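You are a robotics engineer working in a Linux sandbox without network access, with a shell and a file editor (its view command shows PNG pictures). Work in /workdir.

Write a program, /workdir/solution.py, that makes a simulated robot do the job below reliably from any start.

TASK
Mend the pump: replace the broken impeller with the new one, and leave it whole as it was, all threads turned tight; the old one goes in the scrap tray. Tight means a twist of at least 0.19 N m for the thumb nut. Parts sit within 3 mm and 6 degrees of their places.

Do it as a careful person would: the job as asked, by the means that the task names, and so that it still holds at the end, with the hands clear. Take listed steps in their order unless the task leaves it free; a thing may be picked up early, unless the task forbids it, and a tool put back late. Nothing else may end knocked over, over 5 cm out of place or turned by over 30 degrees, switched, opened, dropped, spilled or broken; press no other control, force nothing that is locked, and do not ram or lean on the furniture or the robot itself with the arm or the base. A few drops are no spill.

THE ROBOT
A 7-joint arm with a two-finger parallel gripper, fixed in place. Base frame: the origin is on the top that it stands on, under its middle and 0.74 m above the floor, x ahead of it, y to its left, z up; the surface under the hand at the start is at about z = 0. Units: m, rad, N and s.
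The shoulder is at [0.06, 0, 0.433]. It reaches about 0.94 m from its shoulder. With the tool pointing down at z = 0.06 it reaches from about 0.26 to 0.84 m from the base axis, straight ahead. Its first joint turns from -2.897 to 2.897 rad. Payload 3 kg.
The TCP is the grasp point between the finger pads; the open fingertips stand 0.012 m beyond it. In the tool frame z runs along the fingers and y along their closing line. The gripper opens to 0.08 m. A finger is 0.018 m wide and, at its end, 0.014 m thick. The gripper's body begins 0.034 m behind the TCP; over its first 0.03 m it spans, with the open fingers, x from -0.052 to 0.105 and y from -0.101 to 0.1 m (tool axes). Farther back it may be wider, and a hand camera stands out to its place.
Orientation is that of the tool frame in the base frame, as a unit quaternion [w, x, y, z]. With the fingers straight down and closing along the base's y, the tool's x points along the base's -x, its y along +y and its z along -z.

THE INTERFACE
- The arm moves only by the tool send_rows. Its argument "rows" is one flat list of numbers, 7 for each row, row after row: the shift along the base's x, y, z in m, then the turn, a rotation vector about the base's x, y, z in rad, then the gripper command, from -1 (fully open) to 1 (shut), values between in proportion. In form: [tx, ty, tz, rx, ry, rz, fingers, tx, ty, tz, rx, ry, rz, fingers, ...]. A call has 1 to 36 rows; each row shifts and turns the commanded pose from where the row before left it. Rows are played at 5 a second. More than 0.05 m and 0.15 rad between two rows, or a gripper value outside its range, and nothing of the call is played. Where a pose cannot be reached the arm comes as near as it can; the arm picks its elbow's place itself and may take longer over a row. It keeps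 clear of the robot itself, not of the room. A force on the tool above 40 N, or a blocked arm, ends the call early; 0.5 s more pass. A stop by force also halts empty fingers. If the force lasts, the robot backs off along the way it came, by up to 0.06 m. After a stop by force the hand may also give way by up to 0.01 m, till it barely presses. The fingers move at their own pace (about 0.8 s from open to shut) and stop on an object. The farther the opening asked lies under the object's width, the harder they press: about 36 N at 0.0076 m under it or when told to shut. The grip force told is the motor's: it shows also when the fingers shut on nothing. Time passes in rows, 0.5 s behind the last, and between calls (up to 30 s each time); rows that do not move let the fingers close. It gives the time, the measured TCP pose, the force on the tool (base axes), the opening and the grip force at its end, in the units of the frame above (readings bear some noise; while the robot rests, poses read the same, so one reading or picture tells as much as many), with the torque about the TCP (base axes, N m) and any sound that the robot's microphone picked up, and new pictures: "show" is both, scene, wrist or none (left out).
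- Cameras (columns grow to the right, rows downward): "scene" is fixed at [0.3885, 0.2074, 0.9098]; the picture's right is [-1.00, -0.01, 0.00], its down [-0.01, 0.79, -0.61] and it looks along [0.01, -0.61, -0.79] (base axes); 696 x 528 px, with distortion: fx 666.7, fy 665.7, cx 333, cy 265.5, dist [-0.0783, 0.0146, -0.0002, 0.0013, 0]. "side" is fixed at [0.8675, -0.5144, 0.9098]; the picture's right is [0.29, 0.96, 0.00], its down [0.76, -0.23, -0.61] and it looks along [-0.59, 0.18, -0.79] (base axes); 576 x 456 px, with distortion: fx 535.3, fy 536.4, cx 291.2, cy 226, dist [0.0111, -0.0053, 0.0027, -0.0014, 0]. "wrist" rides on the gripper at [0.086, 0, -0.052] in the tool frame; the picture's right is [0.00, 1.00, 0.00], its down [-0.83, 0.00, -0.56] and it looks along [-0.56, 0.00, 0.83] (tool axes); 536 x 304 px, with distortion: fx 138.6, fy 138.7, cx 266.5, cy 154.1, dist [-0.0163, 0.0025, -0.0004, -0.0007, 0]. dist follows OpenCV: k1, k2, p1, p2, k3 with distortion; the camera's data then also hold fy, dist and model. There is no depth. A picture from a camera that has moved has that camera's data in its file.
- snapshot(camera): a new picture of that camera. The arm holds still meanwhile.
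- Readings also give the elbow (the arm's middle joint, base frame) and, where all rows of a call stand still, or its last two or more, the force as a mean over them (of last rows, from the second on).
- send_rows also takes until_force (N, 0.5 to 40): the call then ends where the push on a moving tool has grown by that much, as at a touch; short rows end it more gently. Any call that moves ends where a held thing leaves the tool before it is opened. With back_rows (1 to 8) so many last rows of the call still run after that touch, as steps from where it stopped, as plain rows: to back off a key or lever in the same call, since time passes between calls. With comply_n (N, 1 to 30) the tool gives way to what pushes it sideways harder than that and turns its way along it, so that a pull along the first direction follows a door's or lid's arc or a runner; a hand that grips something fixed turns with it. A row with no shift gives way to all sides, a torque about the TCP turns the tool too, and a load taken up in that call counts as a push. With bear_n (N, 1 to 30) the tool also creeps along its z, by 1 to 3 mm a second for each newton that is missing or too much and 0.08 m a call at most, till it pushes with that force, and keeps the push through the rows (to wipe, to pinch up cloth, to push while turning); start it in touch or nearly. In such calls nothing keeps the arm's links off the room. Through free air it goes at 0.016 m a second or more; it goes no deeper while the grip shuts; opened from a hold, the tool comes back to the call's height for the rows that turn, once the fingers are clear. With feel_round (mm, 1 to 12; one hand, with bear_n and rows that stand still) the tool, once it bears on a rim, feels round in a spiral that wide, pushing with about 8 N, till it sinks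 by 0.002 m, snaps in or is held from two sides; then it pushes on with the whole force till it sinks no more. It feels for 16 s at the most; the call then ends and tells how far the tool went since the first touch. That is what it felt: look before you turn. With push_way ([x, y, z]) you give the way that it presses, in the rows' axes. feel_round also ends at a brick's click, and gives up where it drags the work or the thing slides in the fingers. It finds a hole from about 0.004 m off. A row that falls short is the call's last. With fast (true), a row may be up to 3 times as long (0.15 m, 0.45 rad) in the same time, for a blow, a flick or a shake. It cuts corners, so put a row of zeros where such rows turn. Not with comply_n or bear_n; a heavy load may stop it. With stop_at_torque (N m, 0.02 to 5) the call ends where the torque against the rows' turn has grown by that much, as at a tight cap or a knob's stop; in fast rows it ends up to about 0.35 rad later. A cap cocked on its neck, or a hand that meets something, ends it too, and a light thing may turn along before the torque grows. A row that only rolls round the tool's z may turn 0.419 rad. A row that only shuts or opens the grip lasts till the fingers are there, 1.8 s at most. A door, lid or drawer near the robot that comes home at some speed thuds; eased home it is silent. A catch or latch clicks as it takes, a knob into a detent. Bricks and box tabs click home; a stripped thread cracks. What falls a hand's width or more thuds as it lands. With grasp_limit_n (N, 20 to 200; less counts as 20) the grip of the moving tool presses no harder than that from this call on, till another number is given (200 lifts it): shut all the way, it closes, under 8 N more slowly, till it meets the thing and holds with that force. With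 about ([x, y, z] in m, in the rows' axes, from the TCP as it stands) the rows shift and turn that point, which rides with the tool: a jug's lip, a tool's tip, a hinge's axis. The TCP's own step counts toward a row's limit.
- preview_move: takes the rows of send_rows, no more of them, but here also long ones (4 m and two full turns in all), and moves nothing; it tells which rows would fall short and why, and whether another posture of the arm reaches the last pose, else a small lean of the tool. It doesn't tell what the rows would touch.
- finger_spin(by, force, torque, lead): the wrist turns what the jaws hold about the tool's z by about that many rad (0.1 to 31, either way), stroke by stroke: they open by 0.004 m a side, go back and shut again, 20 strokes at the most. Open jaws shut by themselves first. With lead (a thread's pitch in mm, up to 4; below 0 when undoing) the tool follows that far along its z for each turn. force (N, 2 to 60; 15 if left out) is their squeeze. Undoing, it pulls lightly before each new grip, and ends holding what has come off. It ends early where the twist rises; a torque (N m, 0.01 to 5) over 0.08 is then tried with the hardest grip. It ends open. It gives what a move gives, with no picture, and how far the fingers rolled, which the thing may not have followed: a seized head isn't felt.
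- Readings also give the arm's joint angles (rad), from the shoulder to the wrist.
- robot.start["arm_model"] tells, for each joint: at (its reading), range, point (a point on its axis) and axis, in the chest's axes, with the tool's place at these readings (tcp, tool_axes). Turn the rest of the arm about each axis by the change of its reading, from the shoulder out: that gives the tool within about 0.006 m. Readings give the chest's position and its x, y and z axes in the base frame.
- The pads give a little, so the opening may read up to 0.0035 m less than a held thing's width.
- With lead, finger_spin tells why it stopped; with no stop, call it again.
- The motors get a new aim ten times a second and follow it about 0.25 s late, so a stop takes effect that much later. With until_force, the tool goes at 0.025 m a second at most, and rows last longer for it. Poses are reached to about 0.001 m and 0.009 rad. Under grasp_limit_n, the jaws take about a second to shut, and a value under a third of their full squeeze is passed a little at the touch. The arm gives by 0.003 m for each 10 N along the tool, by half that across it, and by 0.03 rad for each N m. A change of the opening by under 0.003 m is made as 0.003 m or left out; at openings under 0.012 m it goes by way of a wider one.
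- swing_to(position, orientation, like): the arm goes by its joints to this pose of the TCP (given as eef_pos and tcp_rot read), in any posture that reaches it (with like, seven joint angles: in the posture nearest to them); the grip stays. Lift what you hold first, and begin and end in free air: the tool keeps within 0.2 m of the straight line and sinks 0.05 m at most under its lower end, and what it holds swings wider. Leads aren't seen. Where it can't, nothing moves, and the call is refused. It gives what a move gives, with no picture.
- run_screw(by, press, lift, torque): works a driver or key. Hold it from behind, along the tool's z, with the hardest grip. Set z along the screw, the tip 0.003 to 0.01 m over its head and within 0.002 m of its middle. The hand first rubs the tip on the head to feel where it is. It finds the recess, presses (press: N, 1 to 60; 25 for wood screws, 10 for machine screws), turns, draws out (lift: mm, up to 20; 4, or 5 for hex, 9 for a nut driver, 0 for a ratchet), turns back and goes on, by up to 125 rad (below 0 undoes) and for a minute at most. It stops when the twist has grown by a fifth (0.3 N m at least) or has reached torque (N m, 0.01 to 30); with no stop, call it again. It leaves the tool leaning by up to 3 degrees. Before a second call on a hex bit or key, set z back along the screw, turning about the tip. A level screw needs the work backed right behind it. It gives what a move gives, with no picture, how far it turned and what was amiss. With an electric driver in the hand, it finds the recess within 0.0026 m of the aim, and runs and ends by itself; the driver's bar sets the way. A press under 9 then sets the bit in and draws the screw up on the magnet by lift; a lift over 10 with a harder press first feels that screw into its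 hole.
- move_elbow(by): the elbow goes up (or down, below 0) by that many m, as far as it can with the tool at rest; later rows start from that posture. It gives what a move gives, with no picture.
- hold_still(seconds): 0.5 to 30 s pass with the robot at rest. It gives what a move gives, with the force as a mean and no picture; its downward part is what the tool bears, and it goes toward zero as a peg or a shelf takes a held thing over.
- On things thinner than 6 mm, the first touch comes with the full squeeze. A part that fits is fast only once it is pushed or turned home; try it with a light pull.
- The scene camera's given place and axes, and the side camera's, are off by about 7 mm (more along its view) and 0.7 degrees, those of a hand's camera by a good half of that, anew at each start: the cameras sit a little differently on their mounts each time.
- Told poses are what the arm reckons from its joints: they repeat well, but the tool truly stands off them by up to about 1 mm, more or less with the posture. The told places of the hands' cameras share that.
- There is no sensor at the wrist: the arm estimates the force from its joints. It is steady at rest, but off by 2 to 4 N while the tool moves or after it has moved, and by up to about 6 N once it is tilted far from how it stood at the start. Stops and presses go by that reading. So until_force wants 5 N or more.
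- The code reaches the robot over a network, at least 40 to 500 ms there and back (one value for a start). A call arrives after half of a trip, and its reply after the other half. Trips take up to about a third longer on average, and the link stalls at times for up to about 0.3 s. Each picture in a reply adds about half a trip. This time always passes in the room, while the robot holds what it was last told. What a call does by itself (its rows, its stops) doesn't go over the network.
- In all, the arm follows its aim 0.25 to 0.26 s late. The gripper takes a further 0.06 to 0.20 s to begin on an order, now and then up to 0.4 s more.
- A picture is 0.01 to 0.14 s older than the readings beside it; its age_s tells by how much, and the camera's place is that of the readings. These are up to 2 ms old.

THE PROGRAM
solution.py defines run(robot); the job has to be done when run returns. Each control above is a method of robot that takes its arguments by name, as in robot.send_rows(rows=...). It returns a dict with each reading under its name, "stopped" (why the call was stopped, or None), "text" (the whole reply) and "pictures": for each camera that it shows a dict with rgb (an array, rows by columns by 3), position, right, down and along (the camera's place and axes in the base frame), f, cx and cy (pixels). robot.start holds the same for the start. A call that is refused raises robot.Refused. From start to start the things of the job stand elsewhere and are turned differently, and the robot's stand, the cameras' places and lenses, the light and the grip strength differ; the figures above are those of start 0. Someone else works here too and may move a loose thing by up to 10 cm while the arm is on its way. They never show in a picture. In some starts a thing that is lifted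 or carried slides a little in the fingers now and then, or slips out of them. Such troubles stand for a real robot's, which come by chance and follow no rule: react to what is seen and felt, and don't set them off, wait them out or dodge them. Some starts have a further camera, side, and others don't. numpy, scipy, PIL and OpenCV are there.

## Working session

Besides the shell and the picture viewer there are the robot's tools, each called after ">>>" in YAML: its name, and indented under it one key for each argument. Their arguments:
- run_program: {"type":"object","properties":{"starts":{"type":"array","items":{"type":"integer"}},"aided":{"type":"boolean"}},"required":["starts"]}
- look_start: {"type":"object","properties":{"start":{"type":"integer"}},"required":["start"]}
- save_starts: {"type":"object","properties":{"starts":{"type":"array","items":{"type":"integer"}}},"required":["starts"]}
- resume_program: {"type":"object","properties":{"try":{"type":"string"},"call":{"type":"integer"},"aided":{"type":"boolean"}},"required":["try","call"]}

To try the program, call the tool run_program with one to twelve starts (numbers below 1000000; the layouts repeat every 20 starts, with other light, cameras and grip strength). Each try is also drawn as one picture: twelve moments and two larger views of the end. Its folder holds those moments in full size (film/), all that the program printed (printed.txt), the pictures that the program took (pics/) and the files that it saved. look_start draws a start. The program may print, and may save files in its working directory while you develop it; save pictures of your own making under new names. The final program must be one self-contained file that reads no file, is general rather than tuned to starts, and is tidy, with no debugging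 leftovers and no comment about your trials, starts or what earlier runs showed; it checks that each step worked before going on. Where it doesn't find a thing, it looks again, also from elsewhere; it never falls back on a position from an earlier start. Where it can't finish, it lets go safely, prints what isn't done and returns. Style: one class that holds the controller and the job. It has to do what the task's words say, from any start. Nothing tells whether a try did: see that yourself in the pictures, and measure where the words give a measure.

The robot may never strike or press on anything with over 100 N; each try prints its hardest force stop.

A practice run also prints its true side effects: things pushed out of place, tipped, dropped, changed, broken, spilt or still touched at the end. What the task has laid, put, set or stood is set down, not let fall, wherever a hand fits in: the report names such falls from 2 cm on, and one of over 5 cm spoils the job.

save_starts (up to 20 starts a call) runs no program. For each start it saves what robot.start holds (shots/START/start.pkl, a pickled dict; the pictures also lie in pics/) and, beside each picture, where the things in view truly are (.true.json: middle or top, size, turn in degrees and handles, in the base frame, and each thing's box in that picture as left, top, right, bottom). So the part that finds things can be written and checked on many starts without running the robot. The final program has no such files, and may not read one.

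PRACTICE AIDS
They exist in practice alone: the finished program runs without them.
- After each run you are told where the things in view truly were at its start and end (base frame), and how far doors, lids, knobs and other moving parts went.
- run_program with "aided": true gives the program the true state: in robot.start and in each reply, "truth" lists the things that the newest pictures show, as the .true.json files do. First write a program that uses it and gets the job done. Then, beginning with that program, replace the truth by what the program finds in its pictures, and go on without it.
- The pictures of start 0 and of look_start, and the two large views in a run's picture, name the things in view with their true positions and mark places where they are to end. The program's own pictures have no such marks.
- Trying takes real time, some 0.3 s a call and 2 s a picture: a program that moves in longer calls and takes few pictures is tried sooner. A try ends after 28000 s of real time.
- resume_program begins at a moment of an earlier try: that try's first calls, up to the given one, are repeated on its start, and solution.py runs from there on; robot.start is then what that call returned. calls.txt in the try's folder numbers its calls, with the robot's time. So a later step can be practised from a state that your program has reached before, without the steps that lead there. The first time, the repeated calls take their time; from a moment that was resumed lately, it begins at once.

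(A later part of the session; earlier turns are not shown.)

```bash
cd /workdir; cat top.py
```

```text
"""Mends the pump: thumb nuts and housing off, broken impeller to the scrap tray, new one in, all back on and tight.

Things are modelled as sets of convex prisms. They are found in the pictures by colour, measured by their edges, and
fitted by touch. A stance of the hand is (x, y, z, yaw, pitch), with the fingers pointing down at pitch 0.
"""
from types import SimpleNamespace

import cv2
import numpy as np
from scipy.ndimage import maximum_filter
from scipy.spatial.transform import Rotation

PI = np.pi

# Materials: log brightness, log(R/G) and log(B/G) against the bench top, then how far each may stray.
TOP, WHITE, BLACK, WOOD, RED, BRASS, BLUE, ANY = range(8)
TONES = np.array([
    [[-0.2, 0.01, 0.00], [1.5, 0.08, 0.13]],
    [[0.30, 0.18, 0.11], [1.0, 0.07, 0.16]],
    [[-0.95, 0.16, 0.09], [0.7, 0.10, 0.19]],
    [[-0.1, 0.36, -0.16], [1.5, 0.13, 0.17]],
    [[-0.3, 1.05, 0.03], [1.5, 0.40, 0.22]],
    [[-0.6, 0.35, -0.75], [1.0, 0.28, 0.42]],
    [[-0.5, -0.12, 0.48], [1.0, 0.20, 0.25]]], np.float32)


def placed(x=0.0, y=0.0, z=0.0, yaw=0.0, pitch=0.0, roll=0.0):
    """The 4 x 4 pose with this origin and these angles."""
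    pose = np.eye(4)
    pose[:3, :3] = Rotation.from_euler("ZYX", [yaw, pitch, roll]).as_matrix()
    pose[:3, 3] = x, y, z
    return pose


def apply(pose, points):
    return np.asarray(points) @ pose[:3, :3].T + pose[:3, 3]


def heading(pose):
    return np.arctan2(pose[1, 0], pose[0, 0])


def wrapped(angle, period=2 * PI):
    return (angle + period / 2) % period - period / 2


def prism(foot, head, material, smooth=False):
    """A convex solid between two polygons, which run counter-clockwise as seen from its head."""
    return np.array([foot, head], float), material, smooth


def disc(radius, z0, z1, material, x=0.0):
    ring = [(x + radius * np.cos(a), radius * np.sin(a)) for a in np.arange(20) * PI / 10]
    return prism([(*p, z0) for p in ring], [(*p, z1) for p in ring], material, True)


def block(x0, x1, y0, y1, z0, z1, material=ANY):
    ring = [(x0, y0), (x1, y0), (x1, y1), (x0, y1)]
    return prism([(*p, z0) for p in ring], [(*p, z1) for p in ring], material)


def moved(pose, solids):
    return [(apply(pose, rings), material, smooth) for rings, material, smooth in solids]


def corners(solids):
    return np.vstack([rings.reshape(-1, 3) for rings, _, _ in solids])


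def skin(solids):
    """Points all along the solids' edges."""
    return np.vstack([np.linspace(rings, other, count).reshape(-1, 3) for rings, _, smooth in solids
                      for other, count in ((rings[::-1], 13), (np.roll(rings, 1, 1), 1 if smooth else 21))])


def faces(rings):
    """Outward normals and offsets of a prism's faces: its sides, then its foot and its head."""
    foot, head = rings
    along = np.roll(foot, -1, 0) - foot
    axis = np.cross(along[0], along[1])
    normals = np.vstack([np.cross(along, head - foot), -axis, axis])
    normals /= np.linalg.norm(normals, axis=1)[:, None]
    return normals, np.sum(normals * np.vstack([foot, foot[0], head[0]]), 1)


def cast(eye, targets, solids, shrink=0.0):
    """How far each ray from the eye gets (1 is at its target) and the material that it meets."""
    rays = targets - eye
    depth, met = np.full(len(rays), np.inf), np.full(len(rays), TOP)
    for rings, material, _ in solids:
        normals, offsets = faces(rings)
        rate = rays @ normals.T + 1e-12
        t = (offsets - shrink - normals @ eye) / rate
        enter = np.where(rate < 0, t, 0).max(1)
        hit = (enter < np.where(rate > 0, t, np.inf).min(1)) & (enter < depth)
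        depth[hit], met[hit] = enter[hit], material
    return depth, met


def outline(eye, solids, spacing):
    """Evenly spaced points on the edges that face the eye, and the edges' directions there."""
    starts, ends = [], []
    for rings, _, smooth in solids:
        normals, offsets = faces(rings)
        front = normals @ eye > offsets
        side, before = front[:-2], np.roll(front[:-2], 1)
        upright = side != before if smooth else side | before
        starts += [rings[0][side | front[-2]], rings[1][side | front[-1]], rings[0][upright]]
        ends += [np.roll(rings[0], -1, 0)[side | front[-2]], np.roll(rings[1], -1, 0)[side | front[-1]], rings[1][upright]]
    starts, steps = np.vstack(starts), np.vstack(ends) - np.vstack(starts)
    lengths = np.linalg.norm(steps, axis=1)
    run = np.cumsum(lengths)
    at = np.arange(spacing / 2, run[-1], spacing)
    edge = np.searchsorted(run, at)
    ways = steps[edge] / lengths[edge, None]
    return starts[edge] + ways * (at - run[edge] + lengths[edge])[:, None], ways


def impeller(material, vanes):
    vane = [block(-0.0202, 0.0202, -0.0014, 0.0014, 0.002, 0.014, material)]
    hub = [disc(0.0204, 0, 0.002, material), disc(0.0076, 0.002, 0.025, material), disc(0.0031, 0.023, 0.0252, ANY)]
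    return hub + [solid for yaw in vanes for solid in moved(placed(yaw=yaw), vane)]


def gripper(gap):
    """Fingers and body in the tool frame."""
    solids = [block(-0.034, 0.034, -0.104, 0.104, -0.11, -0.034)]
    tip = block(-0.0105, 0.0105, gap / 2 - 0.001, gap / 2 + 0.015, -0.008, 0.0125)
    root = block(-0.013, 0.013, gap / 2 + 0.002, gap / 2 + 0.03, -0.034, 0)
    finger = [tip, prism(root[0][0], tip[0][0], ANY)]
    return solids + finger + moved(placed(yaw=PI), finger)


# The things of the job. Each stands on its own z = 0; the pump's x runs through both studs.
STUD = 0.054
NUT = [disc(0.0086, 0, 0.034, BRASS), disc(0.0131, 0.034, 0.0483, BLACK)]
HOUSING = [disc(0.0293, 0, 0.035, WHITE), disc(0.0152, 0.035, 0.06, WHITE), disc(0.0119, 0.059, 0.0602, ANY),
           block(-STUD, STUD, -0.0088, 0.0088, 0, 0.0058, WHITE),
           disc(0.0121, 0, 0.006, WHITE, STUD), disc(0.0121, 0, 0.006, WHITE, -STUD),
           *moved(placed(z=0.0182, roll=PI / 2), [disc(0.0109, 0.026, 0.0572, WHITE)])]
MOTOR = [block(-0.0894, 0.0894, -0.0594, 0.0594, 0, 0.013, WOOD), block(-0.033, 0.033, -0.027, 0.027, 0.013, 0.045),
         block(-0.021, 0.021, 0.027, 0.051, 0.018, 0.042, BLUE), disc(0.0322, 0.045, 0.06, BLACK),
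         block(-0.065, 0.065, -0.0114, 0.0114, 0.054, 0.0598, BLACK)]
NEW_IMPELLER, OLD_IMPELLER = impeller(WHITE, (0, PI / 2)), impeller(WOOD, (0,))
PUMP = MOTOR + moved(placed(z=0.06), HOUSING) + moved(placed(STUD, 0, 0.066), NUT) + moved(placed(-STUD, 0, 0.066), NUT)
TRAY = [block(-0.0635, 0.0635, -0.049, 0.049, 0, 0.0245, RED)]
TRAY_WALLS = [block(-0.0635, 0.0635, -0.049, 0.049, 0, 0.004, RED)] + [
    solid for yaw in (0, PI) for solid in moved(placed(yaw=yaw), [block(0.058, 0.0635, -0.049, 0.049, 0, 0.0245, RED),
                                                                   block(-0.0635, 0.0635, 0.043, 0.049, 0, 0.0245, RED)])]
LEAFLET = moved(placed(y=-0.076, roll=-0.521), [block(-0.21, 0.21, -0.001, 0.001, 0, 0.303, WHITE)])


def make_view(picture, hand=(), mount=np.eye(4)):
    """A picture with its camera, how like each material its pixels are, and which of them the hand leaves open."""
    rgb = picture["rgb"].astype(np.float32) + 8
    logs = cv2.GaussianBlur(np.log(rgb), (0, 0), 0.6)
    tone = np.dstack([logs.mean(2), logs[..., 0] - logs[..., 1], logs[..., 2] - logs[..., 1]])
    tone -= np.median(tone[(tone[..., 1] < 0) & (tone[..., 1] + tone[..., 2] < -0.26)], 0)
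    likeness = np.array([1 / (1 + np.sum(((tone - middle) / width) ** 2, 2) ** 3) for middle, width in TONES])
    likeness /= likeness.sum(0) - np.minimum(likeness[WHITE], likeness[BLACK]) + 0.05
    camera = np.eye(4)
    camera[:3] = np.transpose([picture[key] for key in ("right", "down", "along", "position")])
    camera[:3, :3] = Rotation.from_matrix(camera[:3, :3]).as_matrix()
    view = dict(camera=camera @ mount, focal=np.array([picture["f"], picture.get("fy", picture["f"])]),
                middle=np.array([picture["cx"], picture["cy"]]), dist=np.array(picture.get("dist", np.zeros(5))),
                rgb=cv2.GaussianBlur(rgb, (0, 0), 0.6))
    view["open"] = np.isinf(trace(view, hand)[0]).astype(np.float32)
    return {**view, "likeness": likeness * view["open"]}


def trace(view, solids):
    """For each pixel, how far ahead of the camera it meets the solids, and their material there."""
    height, width = view["rgb"].shape[:2]
    grid = (np.dstack(np.indices((height, width))[::-1])[::2, ::2] + 0.5 - view["middle"]) / view["focal"]
    rays = np.insert(cv2.undistortPoints(grid.reshape(-1, 1, 2), np.eye(3), view["dist"])[:, 0], 2, 1, 1)
    return [np.kron(each.reshape(grid.shape[:2]), np.ones((2, 2), int))[:height, :width]
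            for each in cast(view["camera"][:3, 3], apply(view["camera"], rays), solids)]


def against(view, solids):
    """The view with these known solids counted as bare bench, so that only what is strange to them stands out."""
    depth, met = trace(view, solids)
    expected = met == np.arange(ANY)[:, None, None]
    likeness = view["likeness"] * np.where(expected, np.float32(0.2), np.float32(1))
    likeness[TOP] = np.sum(view["likeness"] * expected, 0)
    return {**view, "likeness": likeness * (met != ANY), "open": view["open"] * (met != ANY), "depth": np.float32(depth.clip(0, 9))}


def project(view, points):
    local = (points - view["camera"][:3, 3]) @ view["camera"][:3, :3]
    x, y = np.moveaxis(local[..., :2] / np.maximum(local[..., 2:], 1e-4), -1, 0)
    k1, k2, p1, p2, k3 = view["dist"]
    r2 = np.minimum(x * x + y * y, 1.3 * np.sum((view["middle"] / view["focal"]) ** 2))
    radial = 1 + r2 * (k1 + r2 * (k2 + r2 * k3))
    u = x * radial + 2 * p1 * np.clip(x * y, -r2, r2) + p2 * (r2 + 2 * np.minimum(x * x, r2))
    v = y * radial + 2 * p2 * np.clip(x * y, -r2, r2) + p1 * (r2 + 2 * np.minimum(y * y, r2))
    return np.stack([u, v], -1) * view["focal"] + view["middle"]


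def sample(image, pixels):
    """The image at a two-dimensional array of pixels; 0 outside it."""
    return cv2.remap(image, np.clip(pixels, -99, 9999).astype(np.float32), None, cv2.INTER_LINEAR)


def in_sight(view, points, solids):
    """Which points lie in the picture, clear of the hand and not behind these solids."""
    depth, _ = cast(view["camera"][:3, 3], points, solids, 1e-4)
    return (depth > 1) & (sample(view["open"], project(view, points)[None])[0] > 0.9)


def edges(view, solids, others, reach):
    """Visible edge points of the solids, their normals in the picture, where the picture has them, and how clearly."""
    eye = view["camera"][:3, 3]
    points, ways = outline(eye, solids, 1.5 * np.linalg.norm(corners(solids).mean(0) - eye) / view["focal"][0])
    seen = in_sight(view, points, [*solids, *others])
    points, ways = points[seen], ways[seen]
    pixels = project(view, points)
    if not len(points):
        return points, pixels, pixels, np.zeros(0)
    normals = (project(view, points + 1e-4 * ways) - pixels)[:, ::-1] * (1, -1)
    normals /= np.linalg.norm(normals, axis=1)[:, None] + 1e-12
    steps = np.arange(-reach - 1, reach + 1.1, 0.25)
    lines = pixels[:, None] + normals[:, None] * steps[:, None]
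    across, unhidden = sample(view["rgb"], lines), sample(view["open"], lines) > 0.9
    change = (across[:, 6:] - across[:, :-6]) / across.mean((1, 2))[:, None, None]
    slope = np.linalg.norm(change - 0.7 * change.mean(2, keepdims=True), axis=2) / 0.15
    before, here, after, steps = slope[:, :-2], slope[:, 1:-1], slope[:, 2:], steps[4:-4]
    clarity = np.minimum(here, 1) * (here >= np.maximum(before, after)) * unhidden[:, 8:] * unhidden[:, :-8]
    best = np.arange(len(points)), np.argmax(clarity * np.exp(-(steps / reach) ** 2), 1)
    between = (before - after)[best] / np.minimum((before - 2 * here + after)[best], -1e-6)
    return points, normals, pixels + normals * (steps[best[1]] + 0.125 * np.clip(between, -1, 1))[:, None], clarity[best]


def fit(views, solids, pose_of, spread, reaches=(3, 2, 1.5, 1.5), others=(), mount_of=lambda p: np.eye(4)):
    """Lays the solids' edges on the pictures'. Gives the parameters, each held near 0 by its spread, and the share that fits."""
    p = np.zeros(len(spread))

    def remounted(q):
        return [{**view, "camera": view["camera"] @ mount_of(q)} for view in views]

    def misses(q):
        step = pose_of(q) @ np.linalg.inv(pose_of(p))
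        return np.concatenate([np.sum((project(view, apply(step, points)) - seen) * normals, 1)
                               for view, (points, normals, seen, _) in zip(remounted(q), found)])

    for reach in reaches:
        found = [edges(view, moved(pose_of(p), solids), others, reach) for view in remounted(p)]
        clarity = np.concatenate([match[3] for match in found])
        if len(clarity) < 20:
            return p, 0.0
        miss = left = misses(p)
        slopes = np.transpose([misses(p + 0.01 * step) - miss for step in np.diag(spread)]) / 0.01
        for _ in range(5):
            weighted = slopes.T * clarity / (1 + (left / (0.3 * reach)) ** 2)
            change = -np.linalg.solve(weighted @ slopes + 3 * np.eye(len(p)), weighted @ miss + 3 * p / spread)
            left = miss + slopes @ change
        p = p + change * spread
    return p, float(np.mean(clarity / (1 + (left / 0.7) ** 2)))


def extent(solids):
    return np.ptp(corners(solids), axis=0).max()


def match(views, solids, size, shifts=np.zeros((1, 3))):
    """How well the colours on both sides of the solids' edges agree with them, from 0 to 1, for each shift."""
    sums, counts, wanted = np.zeros((ANY, len(shifts))), np.zeros((ANY, len(shifts))), np.zeros(ANY)
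    for view in views:
        eye = view["camera"][:3, 3]
        points, ways = outline(eye, solids, size / 14)
        across = np.cross(points - eye, ways)
        across *= size / (np.linalg.norm(across, axis=1)[:, None] + 1e-12)
        points = np.vstack([points + across * step for step in (-0.1, -0.04, 0.04, 0.1)])
        _, materials = cast(eye, points, solids)
        for material in set(materials) - {ANY}:
            pixels = project(view, points[materials == material] + shifts[:, None])
            sums[material] += sample(view["likeness"][material], pixels).sum(1)
            counts[material] += sample(view["open"], pixels).sum(1)
            wanted[material] += pixels.shape[1]
    shares = (sums + 0.02 * wanted[:, None] + 0.02) / (0.8 * counts + 0.22 * wanted[:, None] + 1)
    weights = np.sqrt(wanted[1:]) + 1e-6
    return shares[TOP] ** 0.4 * np.exp(0.6 * weights @ np.log(shares[1:]) / weights.sum())


def sweep(views, solids, place, span, yaws):
    """The best colour match within span of a place and among these yaws, as (score, x, y, yaw)."""
    ticks = np.linspace(-span, span, 9)
    shifts = np.array([(x, y, 0) for x in ticks for y in ticks])
    found = []
    for yaw in yaws:
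        scores = match(views, moved(placed(*place, 0, yaw), solids), extent(solids), shifts)
        found.append((scores.max(), *(place + shifts[scores.argmax(), :2]), yaw))
    return max(found)


def blobs(view, solids, material, others=(), count=5):
    """The places on the bench where a patch of this material and about this size has bare top round it."""
    cell = 0.004
    ticks = np.arange(-0.9, 0.9, cell)
    x, y = np.meshgrid(ticks, ticks)
    height = np.mean(corners([solid for solid in solids if solid[1] == material])[:, 2])
    pixels = project(view, np.dstack([x, y, np.full_like(x, height)]))
    inner, outer = int(0.5 * extent(solids) / cell) | 1, int(1.3 * extent(solids) / cell + 6) | 1
    patch, top = (sample(view["likeness"][m], pixels) for m in (material, TOP))
    score = cv2.blur(patch, (inner, inner)) * cv2.blur(top, (outer, outer)) ** 2 * (np.abs(np.hypot(x, y) - 0.52) < 0.38)
    peaks = np.argwhere((score == cv2.dilate(score, np.ones((2 * inner + 1,) * 2))) & (score > 0.03))
    places = ticks[peaks[np.argsort(-score[tuple(peaks.T)]), ::-1]]
    return places[in_sight(view, np.insert(places, 2, height, 1), others)][:count] if len(places) else []


def settle(views, solids, period, places, others=(), keep=5):
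    """Looks for the solids, standing on the bench near each place. Gives (score, pose) for the likeliest, best first."""
    size, found = extent(solids), []
    yaws = np.arange(0, period - 1e-6, PI / 12) if period else np.zeros(1)
    for _, x, y, yaw in sorted((sweep(views, solids, place, 0.3 * size, yaws) for place in places), reverse=True)[:keep]:
        _, x, y, yaw = sweep(views, solids, np.array((x, y)), 0.12 * size, yaw + PI / 36 * np.arange(-3, 4) if period else yaws)
        wide = min(round(0.04 * size * views[0]["focal"][0] / np.linalg.norm(views[0]["camera"][:3, 3] - (x, y, 0))), 6)
        fits = []
        for turn in yaws if period < PI else [0.0]:
            def pose_of(p):
                return placed(x + p[0], y + p[1], 0, yaw + turn + p[2] * bool(period))
            p, share = fit(views, solids, pose_of, (size / 10, size / 10, 0.1), (max(3, 2 * wide), max(2, wide), 2, 1.5, 1.5), others)
            fits.append((share, pose_of(p)))
        share, pose = max(fits, key=lambda entry: entry[0])
        found.append((share * match(views, moved(pose, solids), size)[0], pose))
    return sorted(found, key=lambda entry: -entry[0])


def clumps(views, solids, material, middle, span):
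    """(score, place) for the spots in space near middle where all views agree on a patch of this material and size."""
    cell = 0.005
    ticks = np.arange(-span, span, cell)
    grid = np.stack(np.meshgrid(middle[0] + ticks, middle[1] + ticks, np.arange(0.012, 0.115, 0.012)), -1)
    inner, outer = int(0.4 * extent(solids) / cell) | 1, int(1.3 * extent(solids) / cell + 4) | 1
    votes, count = np.log(0.05), 1
    for view in views:
        pixels = project(view, grid).reshape(len(grid), -1, 2)
        images = view["likeness"][material], view["likeness"][TOP], view["open"], view["depth"]
        patch, top, unhidden, depth = (sample(image, pixels).reshape(grid.shape[:3]) for image in images)
        seen = unhidden * (depth > (grid - view["camera"][:3, 3]) @ view["camera"][:3, 2])
        bare = (cv2.blur(top, (outer, outer)) + 0.01) / (cv2.blur(unhidden, (outer, outer)) + 0.02)
        votes, count = votes + seen * np.log(cv2.blur(patch, (inner, inner)) * bare + 0.02), count + seen
    score = np.exp(votes / count) * (count > 2.5)
    peaks = (score == maximum_filter(score, (2 * inner + 3, 2 * inner + 3, 7))) & (score > 0.06)
    return sorted(zip(score[peaks], grid[peaks]), key=lambda entry: -entry[0])


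def refine(views, solids, period, pose, others):
    """Fits the solids freely, from about this pose. Gives (score, pose); sinking into the bench spoils the score."""
    size, middle = extent(solids), corners(solids)[:, 2].mean()

    def pose_of(p):
        return pose @ placed(p[0], p[1], p[2] + middle, p[3] * bool(period), p[4], p[5]) @ placed(z=-middle)

    p, share = fit(views, solids, pose_of, (size / 10,) * 3 + (0.15,) * 3, (5, 4, 3, 2, 2, 1.5, 1.5), others)
    solids = moved(pose_of(p), solids)
    return share * match(views, solids, size)[0] / (1 + (min(corners(solids)[:, 2].min(), 0) / 0.006) ** 4), pose_of(p)


def tumbled(views, solids, material, period, place, others):
    """Looks for the solids lying any way round, with their patch of this material near a place. Gives (score, pose)."""
    size, found = extent(solids), []
    centre = placed(*-corners([solid for solid in solids if solid[1] == material]).mean(0))
    cube = np.indices((5, 5, 5)).reshape(3, -1).T - 2

    def shifted(pose, step):
        there = moved(pose @ centre, solids)
        shifts = cube * step + (0, 0, max(-corners(there)[:, 2].min() + step, 0))
        scores = match(views, there, size, shifts)
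        return scores.max(), placed(*shifts[scores.argmax()]) @ pose

    for tilt in np.arange(7) * PI / 6:
        ways = np.linspace(0, 2 * PI, max(round(12 * np.sin(tilt)), 1), endpoint=False)
        spins = np.arange(0, max(period - 0.01, 0.01), PI / 6)
        tries = [shifted(placed(*place, way, tilt) @ placed(yaw=spin), size / 12) for way in ways for spin in spins]
        for _, pose in sorted(tries, key=lambda entry: -entry[0])[:2]:
            for angle in (0.26, 0.26, 0.13):
                turns = [np.zeros(3), *np.eye(3) * angle, *np.eye(3) * -angle]
                pose = max((shifted(pose @ placed(0, 0, 0, *turn), size * angle / 8) for turn in turns), key=lambda entry: entry[0])[1]
            found.append(refine(views, solids, period, pose @ centre, others))
    return max(found, key=lambda entry: entry[0])
```

```bash
cd /workdir; cat dev.py build.sh res.py off.py t10.py drops.py
```

```text
# ---- development harness ----
import pickle as _pk, traceback as _tb, os as _os, time as _time
RESUME = None
_log = open('log.txt', 'w'); _os.makedirs('snaps', exist_ok=True)
def _w(*a): print(*a, file=_log, flush=True)
_SKIP=('time_s','eef_pos','tcp_rot','wrist_','finger_','joint ang','elbow','chest','joints allow','mean force')
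class _Proxy:
    def __init__(s, r): s.r=r; s.start=r.start; s.Refused=r.Refused; s.n=0; s.m=None; s.truth=None; s.last=r.start
    def __getattr__(s, name):
        f=getattr(s.r,name)
        def call(**kw):
            r=f(**kw); s.n+=1
            if name=='snapshot':
                cam=kw['camera']; m=s.m; s.truth=r.get('truth')
                p=dict(r['pictures'][cam]); p['rgb']=cv2.imencode('.png',p['rgb'])[1]
                _pk.dump(dict(cam=cam,pic=p,p=s.last['eef_pos'],q=s.last['tcp_rot'],gap=s.last['finger_gap'],truth=s.truth,mount=m.mounts[cam],held=m.held and m.held.name,in_hand=m.in_hand,
                              poses=[t.pose for t in m.things]),open(f'snaps/{s.n}.pkl','wb'))
                _w(f'#{s.n} snap {cam}')
                if s.truth and m.held:
                    for t in s.truth:
                        if t['name'].split()[-1]==m.held.name.split()[-1] and np.linalg.norm(np.subtract(t['centre'],s.last['eef_pos']))<.04:
                            _w('      true in hand',(apply(np.linalg.inv(m.tool),t['centre'])*1e3).round(0),'tilt',t['tilt'])
            elif 'eef_pos' in r:
                s.last=r; old=s.m.reading; s.m.reading=r; st=s.m.stance; s.m.reading=old
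                o={k:v for k,v in kw.items() if k!='rows'}
                _w(f"#{s.n} {name[:4]}{len(kw.get('rows',[]))//7} {o or ''} t={r['time_s']} p={r['eef_pos']} y={np.degrees(st[3]):.0f} pi={np.degrees(st[4]):.0f} q={np.round(r['joint angles'],1)[[2,3,6]]} F={r['wrist_force']} Tz={r['wrist_torque'][2]} gap={r['finger_gap']}",
                   '|'.join(l for l in r['text'].split('\n') if not l.startswith(_SKIP))[:260])
            return r
        return call
def _fmt(P): return None if P is None else f"({P[0,3]:.4f},{P[1,3]:.4f},{P[2,3]:.4f},{np.degrees(heading(P)):.1f})"
_settle=settle
def settle(views,solids,*a,**k):
    r=_settle(views,solids,*a,**k); _w('      settle',len(solids),[f'{e[0]:.2f}{_fmt(e[1])}' for e in r[:3]]); return r
_fit=fit
def fit(views,solids,pose_of,spread,*a,**k):
    r=_fit(views,solids,pose_of,spread,*a,**k)
    if len(spread)!=3: _w('      fit',(r[0]*1e3).round(1),round(r[1],2))
    return r
def _trace(name):
    f=getattr(PumpMender,name)
    def g(self,*a,**k):
        tag=name+' '+' '.join(x.name for x in a if hasattr(x,'name'))
        _w('>',tag)
        if name in ('put_aside','scrap','refit','back_off','inspect'):
            _pk.dump({k:v for k,v in self.__dict__.items() if k!='robot'},open(f'snaps/state{self.robot.n}.pkl','wb'))
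        try: r=f(self,*a,**k)
        except RuntimeError as e: _w('!',tag,e); raise
        if name in ('ease','free_place'): _w('      =',np.round(r,3))
        return r
    setattr(PumpMender,name,g)
for _n in 'survey put_aside scrap refit back_off search pick_up unscrew screw_down slide_on free_place ease inspect stand_up'.split():
    if hasattr(PumpMender,_n): _trace(_n)
class _Quit(Exception): pass
_back=PumpMender.back_off
def _collect(self):
    _back(self)
    lost=[t for t in (*self.nuts,self.housing,self.old,self.new) if t.pose is None]
    if not lost: return
    t=lost[0]; at=self.stance[:3].copy(); _w('COLLECT',t.name,'call',self.robot.n)
    T=[]
    for k,_ in enumerate(self.lookouts()):
        if k==0: continue
        for c in self.mounts: self.look(c); T+=self.robot.truth or []
        if k==3: break
    known=[x.pose[:3,3] for x in self.things if x.pose is not None and x.name==t.name]
    key={'housing':'housing','thumb nut':'nut','broken impeller':'broken','new impeller':'new'}[t.name]
    c=[x for x in T if key in x['name'] and all(np.linalg.norm(np.subtract(x['centre'],p)[:2])>.012 for p in known)]
    if not c: _w('NOT IN TRUTH',{x['name'] for x in T}); raise _Quit
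    c=c[-1]; P=apply(np.linalg.inv(self.pump.pose),c['centre'])
    msg=f"DROP {t.name} from {np.round(apply(np.linalg.inv(self.pump.pose),at),2)} to {np.round(P,3)} tilt {c['tilt']} size {c['size']}"
    _w(msg,c); print(msg)
    for r in (1.6,3.1,4.6,6.1):
        s=np.array([*c['centre'][:2],c['centre'][2]+.06,bearing(c['centre'])+r,0])
        while self.clearance([s])<.012: s[2]+=.01
        self.travel(s); self.look()
    _w('COLLECTED',self.robot.n)
    if c['tilt']>10 or c['foot_top_z'][0]>.003: raise _Quit
PumpMender.back_off=_collect
def run(robot):
    p=_Proxy(robot); m=PumpMender(p); p.m=m
    try:
        if RESUME:
            A=lambda a: None if a is None else np.array(a)
            for t,P,f in zip(m.things,RESUME['poses'],RESUME['fitted']): t.pose,t.fitted=A(P),f
            m.mounts={k:A(v) for k,v in RESUME['mounts'].items()}; m.opening=RESUME['opening']; m.in_hand=A(RESUME['in_hand'])
            m.held=None if RESUME['held'] is None else m.things[RESUME['held']]; p.n=RESUME['call']
            script(m)
        else: m.mend()
    except _Quit: pass
    except Exception:
        _w(_tb.format_exc()); print(_tb.format_exc()[-700:])
    _w('END',[(t.name,_fmt(t.pose)) for t in m.things],'cpu',_time.process_time())
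cat top.py ctl.py > job.py
if [ "$1" = final ]; then cp job.py solution.py; else cat job.py dev.py > solution.py; fi
python -c "import ast;ast.parse(open('solution.py').read())"; wc -l solution.py
# python res.py RUN STATECALL script.py  -> solution.py that restores the state and runs script(m)
import sys, pickle, numpy as np, subprocess
subprocess.run('sh build.sh',shell=True)
st=pickle.load(open(f'runs/{sys.argv[1]}/snaps/state{sys.argv[2]}.pkl','rb'))
L=lambda a: None if a is None else np.asarray(a).tolist()
T=st['things']
S=dict(poses=[L(t.pose) for t in T],fitted=[bool(t.fitted) for t in T],mounts={k:L(v) for k,v in st['mounts'].items()},opening=st['opening'],
       held=next((i for i,t in enumerate(T) if t is st['held']),None),in_hand=L(st['in_hand']),call=int(sys.argv[2]))
open('solution.py','a').write(f'\nRESUME={S!r}\n'+open(sys.argv[3]).read())
# offline helpers on the dev logs
import pickle, sys, importlib, numpy as np, cv2
import job
from job import *
from mont import mont, crop
def snap(run,n):
    s=pickle.load(open(f'runs/{run}/snaps/{n}.pkl','rb')); s['pic']['rgb']=cv2.imdecode(s['pic']['rgb'],1); return s
def tcp(s):
    T=placed(*s['p']); T[:3,:3]=Rotation.from_quat(np.roll(s['q'],-1)).as_matrix(); return T
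def view(s):
    v=make_view(s['pic'],moved(tcp(s),gripper(s['gap'])),s['mount']); v['raw']=s['pic']['rgb']; return v
class Fake:
    Refused=Exception
    def __init__(s,sn): s.start=dict(pictures={'scene':0,'wrist':0,'side':0},eef_pos=sn['p'],tcp_rot=sn['q'],finger_gap=sn['gap'])
def mender(sn):
    m=PumpMender(Fake(sn))
    for t,p in zip(m.things,sn['poses']): t.pose=p
    return m
def draw(v,solids,k=4,box=None,col=(255,0,255)):
    eye=v['camera'][:3,3]
    pts,_=outline(eye,solids,0.0006); pts=pts[cast(eye,pts,solids,1e-4)[0]>1]
    px=project(v,pts); c=px.mean(0); r=box or int(np.ptp(px,axis=0).max()*0.9)+6
    M=np.array([[1/k,0,c[0]-r],[0,1/k,c[1]-r]])
    im=cv2.warpAffine(v['raw'],M,(2*r*k,2*r*k),flags=cv2.INTER_CUBIC|cv2.WARP_INVERSE_MAP)
    a=im.copy()
    for x,y in (px-c+r)*k: cv2.circle(a,(int(round(x)),int(round(y))),0,col,-1)
    return np.hstack([im,a])
from drops import *
import time, os
from multiprocessing import Pool
cv2.setNumThreads(1)
def setup(d):
    S=[snap(d['run'],n) for n in d['far']]; m=mender(S[0])
    part=next(t for t in m.things if t.name==d['name'] and t.pose is None)
    # earlier dropped parts have only rough poses in this log: give them their fitted ones if known
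    for e in D:
        if e['run']==d['run'] and e['call']<d['call'] and os.path.exists(f"v/pose_{e['run']}_{e['call']}.npy"):
            t=min((t for t in m.things if t.name==e['name'] and t.pose is not None),key=lambda t:np.linalg.norm(t.pose[:2,3]-e['t']['centre'][:2]))
            t.pose=np.load(f"v/pose_{e['run']}_{e['call']}.npy")
    return S,m,part
def one(i):
    d=D[i]; S,m,part=setup(d); t0=time.process_time(); others=m.around(part); c=np.array(d['t']['centre'])
    V=[against(view(s),others) for s in S[1:2]+S[3:]]
    far=clumps(V,part.solids,part.material,m.pump.pose[:3,3],.45)
    f=' '.join(f"{sc:.2f}{'*' if np.linalg.norm(p-c)<.03 else ''}" for sc,p in far[:4]); t1=time.process_time()
    N=[against(view(snap(d['run'],n)),others) for n in d['near']]
    near=clumps(N,part.solids,part.material,c,.05)
    if not near: return f"{i} {d['msg']} far {f} NO NEAR",None
    sc,pose=tumbled(N,part.solids,part.material,part.period,near[0][1],others)
    pts=corners(part.solids); mid=apply(pose,(pts.max(0)+pts.min(0))/2)
    np.save(f"v/pose_{d['run']}_{d['call']}.npy",pose)
    im=np.vstack([cv2.resize(draw(v,moved(pose,part.solids)),(240,120),interpolation=cv2.INTER_AREA) for v in N[:2]]); cv2.putText(im,str(i),(2,14),0,.5,(255,255,0),1)
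    return f"{i} {d['msg'][:40]:40} far {f:24} near {near[0][0]:.2f} sc {sc:.2f} tilt {np.degrees(np.arccos(pose[2,2])):.0f} err {((mid-c)*1e3).round().astype(int)} low {apply(pose,pts)[:,2].min()*1e3:.0f} t {t1-t0:.0f}+{time.process_time()-t1:.0f}",im
D=drops()
if __name__=='__main__':
    idx=[int(a) for a in sys.argv[1:]] or range(len(D))
    with Pool(os.cpu_count()) as p: R=p.map(one,idx,1)
    for r in R: print(r[0])
    ims=[r[1] for r in R if r[1] is not None]
    mont(ims[:30],6,'v/a.png')
    if ims[30:]: mont(ims[30:],6,'v/b.png')
import re,glob,ast
from off import *
def drops():
    out=[]
    for f in sorted(glob.glob('runs/018_*/log.txt')):
        run=f.split('/')[1]; cur=None
        for l in open(f):
            if l.startswith('COLLECT '): cur=dict(run=run,name=l[8:l.index(' call')],far=[],near=[],t=None)
            elif cur and (m:=re.match(r'#(\d+) snap',l)): cur['near' if cur['t'] else 'far'].append(int(m[1]))
            elif l.startswith('DROP') and cur: cur['t']=ast.literal_eval(l[l.index('{'):]); cur['msg']=l[5:l.index('{')]
            elif l.startswith('COLLECTED') and cur: cur['call']=int(l.split()[1]); out.append(cur); cur=None
    return out
if __name__=='__main__':
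    D=drops()
    for i,d in enumerate(D): print(i,d['run'],d['call'],d['msg'],len(d['far']),len(d['near']))
    for d in D:
        if d['name']!='broken impeller': continue
        for n in d['far'][-3:]+d['near'][:1]:
            s=snap(d['run'],n); v=view(s); rgb=s['pic']['rgb'].astype(np.float32)+8
            logs=np.log(rgb); tone=np.dstack([logs.mean(2), logs[...,0]-logs[...,1], logs[...,2]-logs[...,1]])
            tone-=np.median(tone[(tone[...,1]<0)&(tone[...,1]+tone[...,2]<-.26)],0)
            a=sample(tone,project(v,np.array(d['t']['centre'])+np.random.uniform(-.005,.005,(1,50,3))))[0]
            P=s['poses'][0]; b=sample(tone,project(v,apply(P,[(x,y,.013) for x in (-.075,.075) for y in np.linspace(-.05,.05,9)])[None]))[0]
            print(d['run'][4:],s['cam'],np.median(a,0).round(2),np.median(b,0).round(2))
```

```bash
cd /workdir; grep -h -B2 -A4 "left the tool" runs/016_start27/log.txt | cut -c1-330 | head -50; echo; grep -h "out of reach" runs/018_*/log.txt | cut -c1-420 | head -5; cat s2.py; ls runs | tail -5
```

```text
      true in hand [-0.  1. 24.] tilt 0
      = [0.5  0.05 0.  ]
#81 send23  t=159.1 p=[0.5019, 0.0498, 0.0683] y=229 pi=-0 q=[ 0.2  2.4 -0.2] F=[0.7, 0.7, 1.2] Tz=0.01 gap=0.0 stopped in row 23: the held thing left the tool; the commanded pose is now the measured one
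! put_aside thumb nut the thumb nut slipped out of the fingers
> back_off 
#82 send5  t=160.1 p=[0.5012, 0.0496, 0.0822] y=229 pi=-0 q=[ 0.2  2.5 -0.2] F=[2.3, 1.5, 1.2] Tz=-0.08 gap=0.0 stopped in row 1: the held thing left the tool; the commanded pose is now the measured one
! back_off  the arm was stopped: stopped in row 1: the held thing left the tool; the commanded pose is now the measured one
Traceback (most recent call last):
  File "solution.py", line 788, in mend
    step(*parts)
    ~~~~^^^^^^^^
--
  File "solution.py", line 434, in move
    raise RuntimeError(f"the arm was stopped: {self.reading['stopped']}")
RuntimeError: the arm was stopped: stopped in row 1: the held thing left the tool; the commanded pose is now the measured one

END [('pump', '(0.5004,-0.1099,0.0000,-179.9)'), ('scrap tray', '(0.2527,-0.1058,0.0000,43.3)'), ('leaflet', '(0.3100,-0.4661,0.0000,179.6)'), ('thumb nut', None), ('thumb nut', '(0.5544,-0.1098,0.0660,-179.9)'), ('housing', '(0.5004,-0.1099,0.0600,-179.9)'), ('broken impeller', '(0.5004,-0.1099,0.0640,-179.9)'), ('new impeller'

#313 send25  t=514.6 p=[0.3002, 0.2294, 0.1232] y=391 pi=-0 q=[ 2.9  2.8 -3.6] F=[0.1, 0.3, 0.2] Tz=-0.16 gap=0.0576 out of reach, approached as far as the arm can: row 25 (row 25: joint 3, 7 at its end (1 is at the shoulder); short by 0.009 m and 0.052 rad)
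#314 send9  t=515.4 p=[0.3002, 0.2297, 0.1239] y=391 pi=-0 q=[ 2.8  2.8 -3.6] F=[-0.4, 0.0, 0.2] Tz=-0.12 gap=0.0576 out of reach, approached as far as the arm can: row 1 (row 1: joint 3, 7 at its end (1 is at the shoulder); short by 0.001 m and 0.105 rad)
#222 send5  t=382.2 p=[0.2209, 0.5676, 0.1274] y=425 pi=18 q=[ 2.9  2.1 -3.6] F=[-1.5, 1.8, -1.3] Tz=0.0 gap=0.0133 out of reach, approached as far as the arm can: row 4 (row 4: joint 3, 7 at its end (1 is at the shoulder); short by 0.002 m and 0.122 rad)
#308 send25  t=492.7 p=[0.681, 0.5009, 0.3411] y=144 pi=0 q=[0.5 0.5 1.4] F=[-1.9, -3.8, 1.3] Tz=0.08 gap=0.0797 out of reach, approached as far as the arm can: row 17 (row 17: the arm is stretched; short by 0.003 m and 0.017 rad)
#310 send24  t=494.1 p=[0.6806, 0.5009, 0.3393] y=154 pi=0 q=[0.4 0.5 1.2] F=[-1.2, -2.0, 1.2] Tz=0.08 gap=0.0797 out of reach, approached as far as the arm can: row 2 (row 2: the arm is stretched; short by 0.003 m and 0.052 rad)
# drop test: take everything off, then let each part fall and collect pictures
PumpMender.back_off=_back
def _try(m,f,*a):
    for _ in range(4):
        try: f(*a); return True
        except RuntimeError as e:
            _w('mishap',e)
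            try: m.back_off()
            except RuntimeError: pass
    return False
def _mend(m):
    m.survey()
    rng=np.random.default_rng(int(abs(m.mounts['wrist'][0,3])*1e9)%100000)
    parts=[*m.nuts,m.housing,m.old]
    for p in parts:
        if not _try(m,m.put_aside,p): return
    a,b=rng.permutation(2); c=rng.integers(3)
    plan=[(m.nuts[0],False),([m.old,m.new][a],False),(m.nuts[1],True),([m.old,m.new][b],c>0),(m.housing,c==0)]
    for part,on_pump in plan:
        def drop():
            m.take(part)
            if on_pump:
                r=rng.uniform(0.005,0.07); w=rng.uniform(PI,2*PI); seat=m.pump.pose@part.seat
                place=seat[:3,3]+m.pump.pose[:3,:3]@(r*np.cos(w),r*np.sin(w),0); place[2]=part.mouth+.014; pitch=0
            else:
                place=m.free_place(part)+(0,0,rng.uniform(.05,.09)); pitch=rng.uniform(.5,1.15)
            st=m.roomiest(m.stances(placed(*place),m.in_hand,0))
            if pitch: st[3]=bearing(st)+2*PI-rng.uniform(0,1.2); st[2]+=.02
            m.travel(st); st[4]=pitch
            if pitch:
                if hand_low(st)<.03: st[4]=pitch
                m.move(st)
            m.held=None; part.pose=None; m.opening=.08
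            w=rng.uniform(0,6.3); m.send([(.015*np.cos(w),.015*np.sin(w),0,0,0,0)]*3)
            m.move(np.array([*m.stance[:2],.2,m.stance[3],0]))
            T=[]
            _w('COLLECT',part.name,'call',m.robot.n,'pump' if on_pump else 'bench')
            for k,_ in enumerate(m.lookouts()):
                for cam in m.mounts: m.look(cam); T+=m.robot.truth or []
                if k==1: break
            known=[x.pose[:3,3] for x in m.things if x.pose is not None and x.name==part.name]
            key={'housing':'housing','thumb nut':'nut','broken impeller':'broken','new impeller':'new'}[part.name]
            cs=[x for x in T if key in x['name'] and all(np.linalg.norm(np.subtract(x['centre'],p)[:2])>.004 for p in known)]
            if not cs: print('not seen',part.name); return
            t=cs[-1]; P=apply(np.linalg.inv(m.pump.pose),t['centre'])
            msg=f"{key} {'P' if on_pump else 'B'} {np.round(P*1e3).astype(int)} tilt {t['tilt']} z {t['foot_top_z']}"
            _w('DROP',msg,t); print(msg)
            part.pose=placed(*t['centre'][:2],max(t['foot_top_z'][0],0))
            for r in (1.7,3.8,5.9):
                s=np.array([*t['centre'][:2],t['foot_top_z'][1]+.04,bearing(t['centre'])+r,0])
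                while m.clearance([s])<.012: s[2]+=.01
                m.travel(s); m.look()
            _w('COLLECTED',m.robot.n)
            _pk.dump({k:v for k,v in m.__dict__.items() if k!='robot'},open(f'snaps/state{m.robot.n}.pkl','wb'))
        _try(m,drop)
def hand_low(st): return apply(tool_pose(st),hand_points(.05))[:,2].min()
PumpMender.mend=_mend
018_start34
018_start36
018_start37
018_start38
018_start39
```

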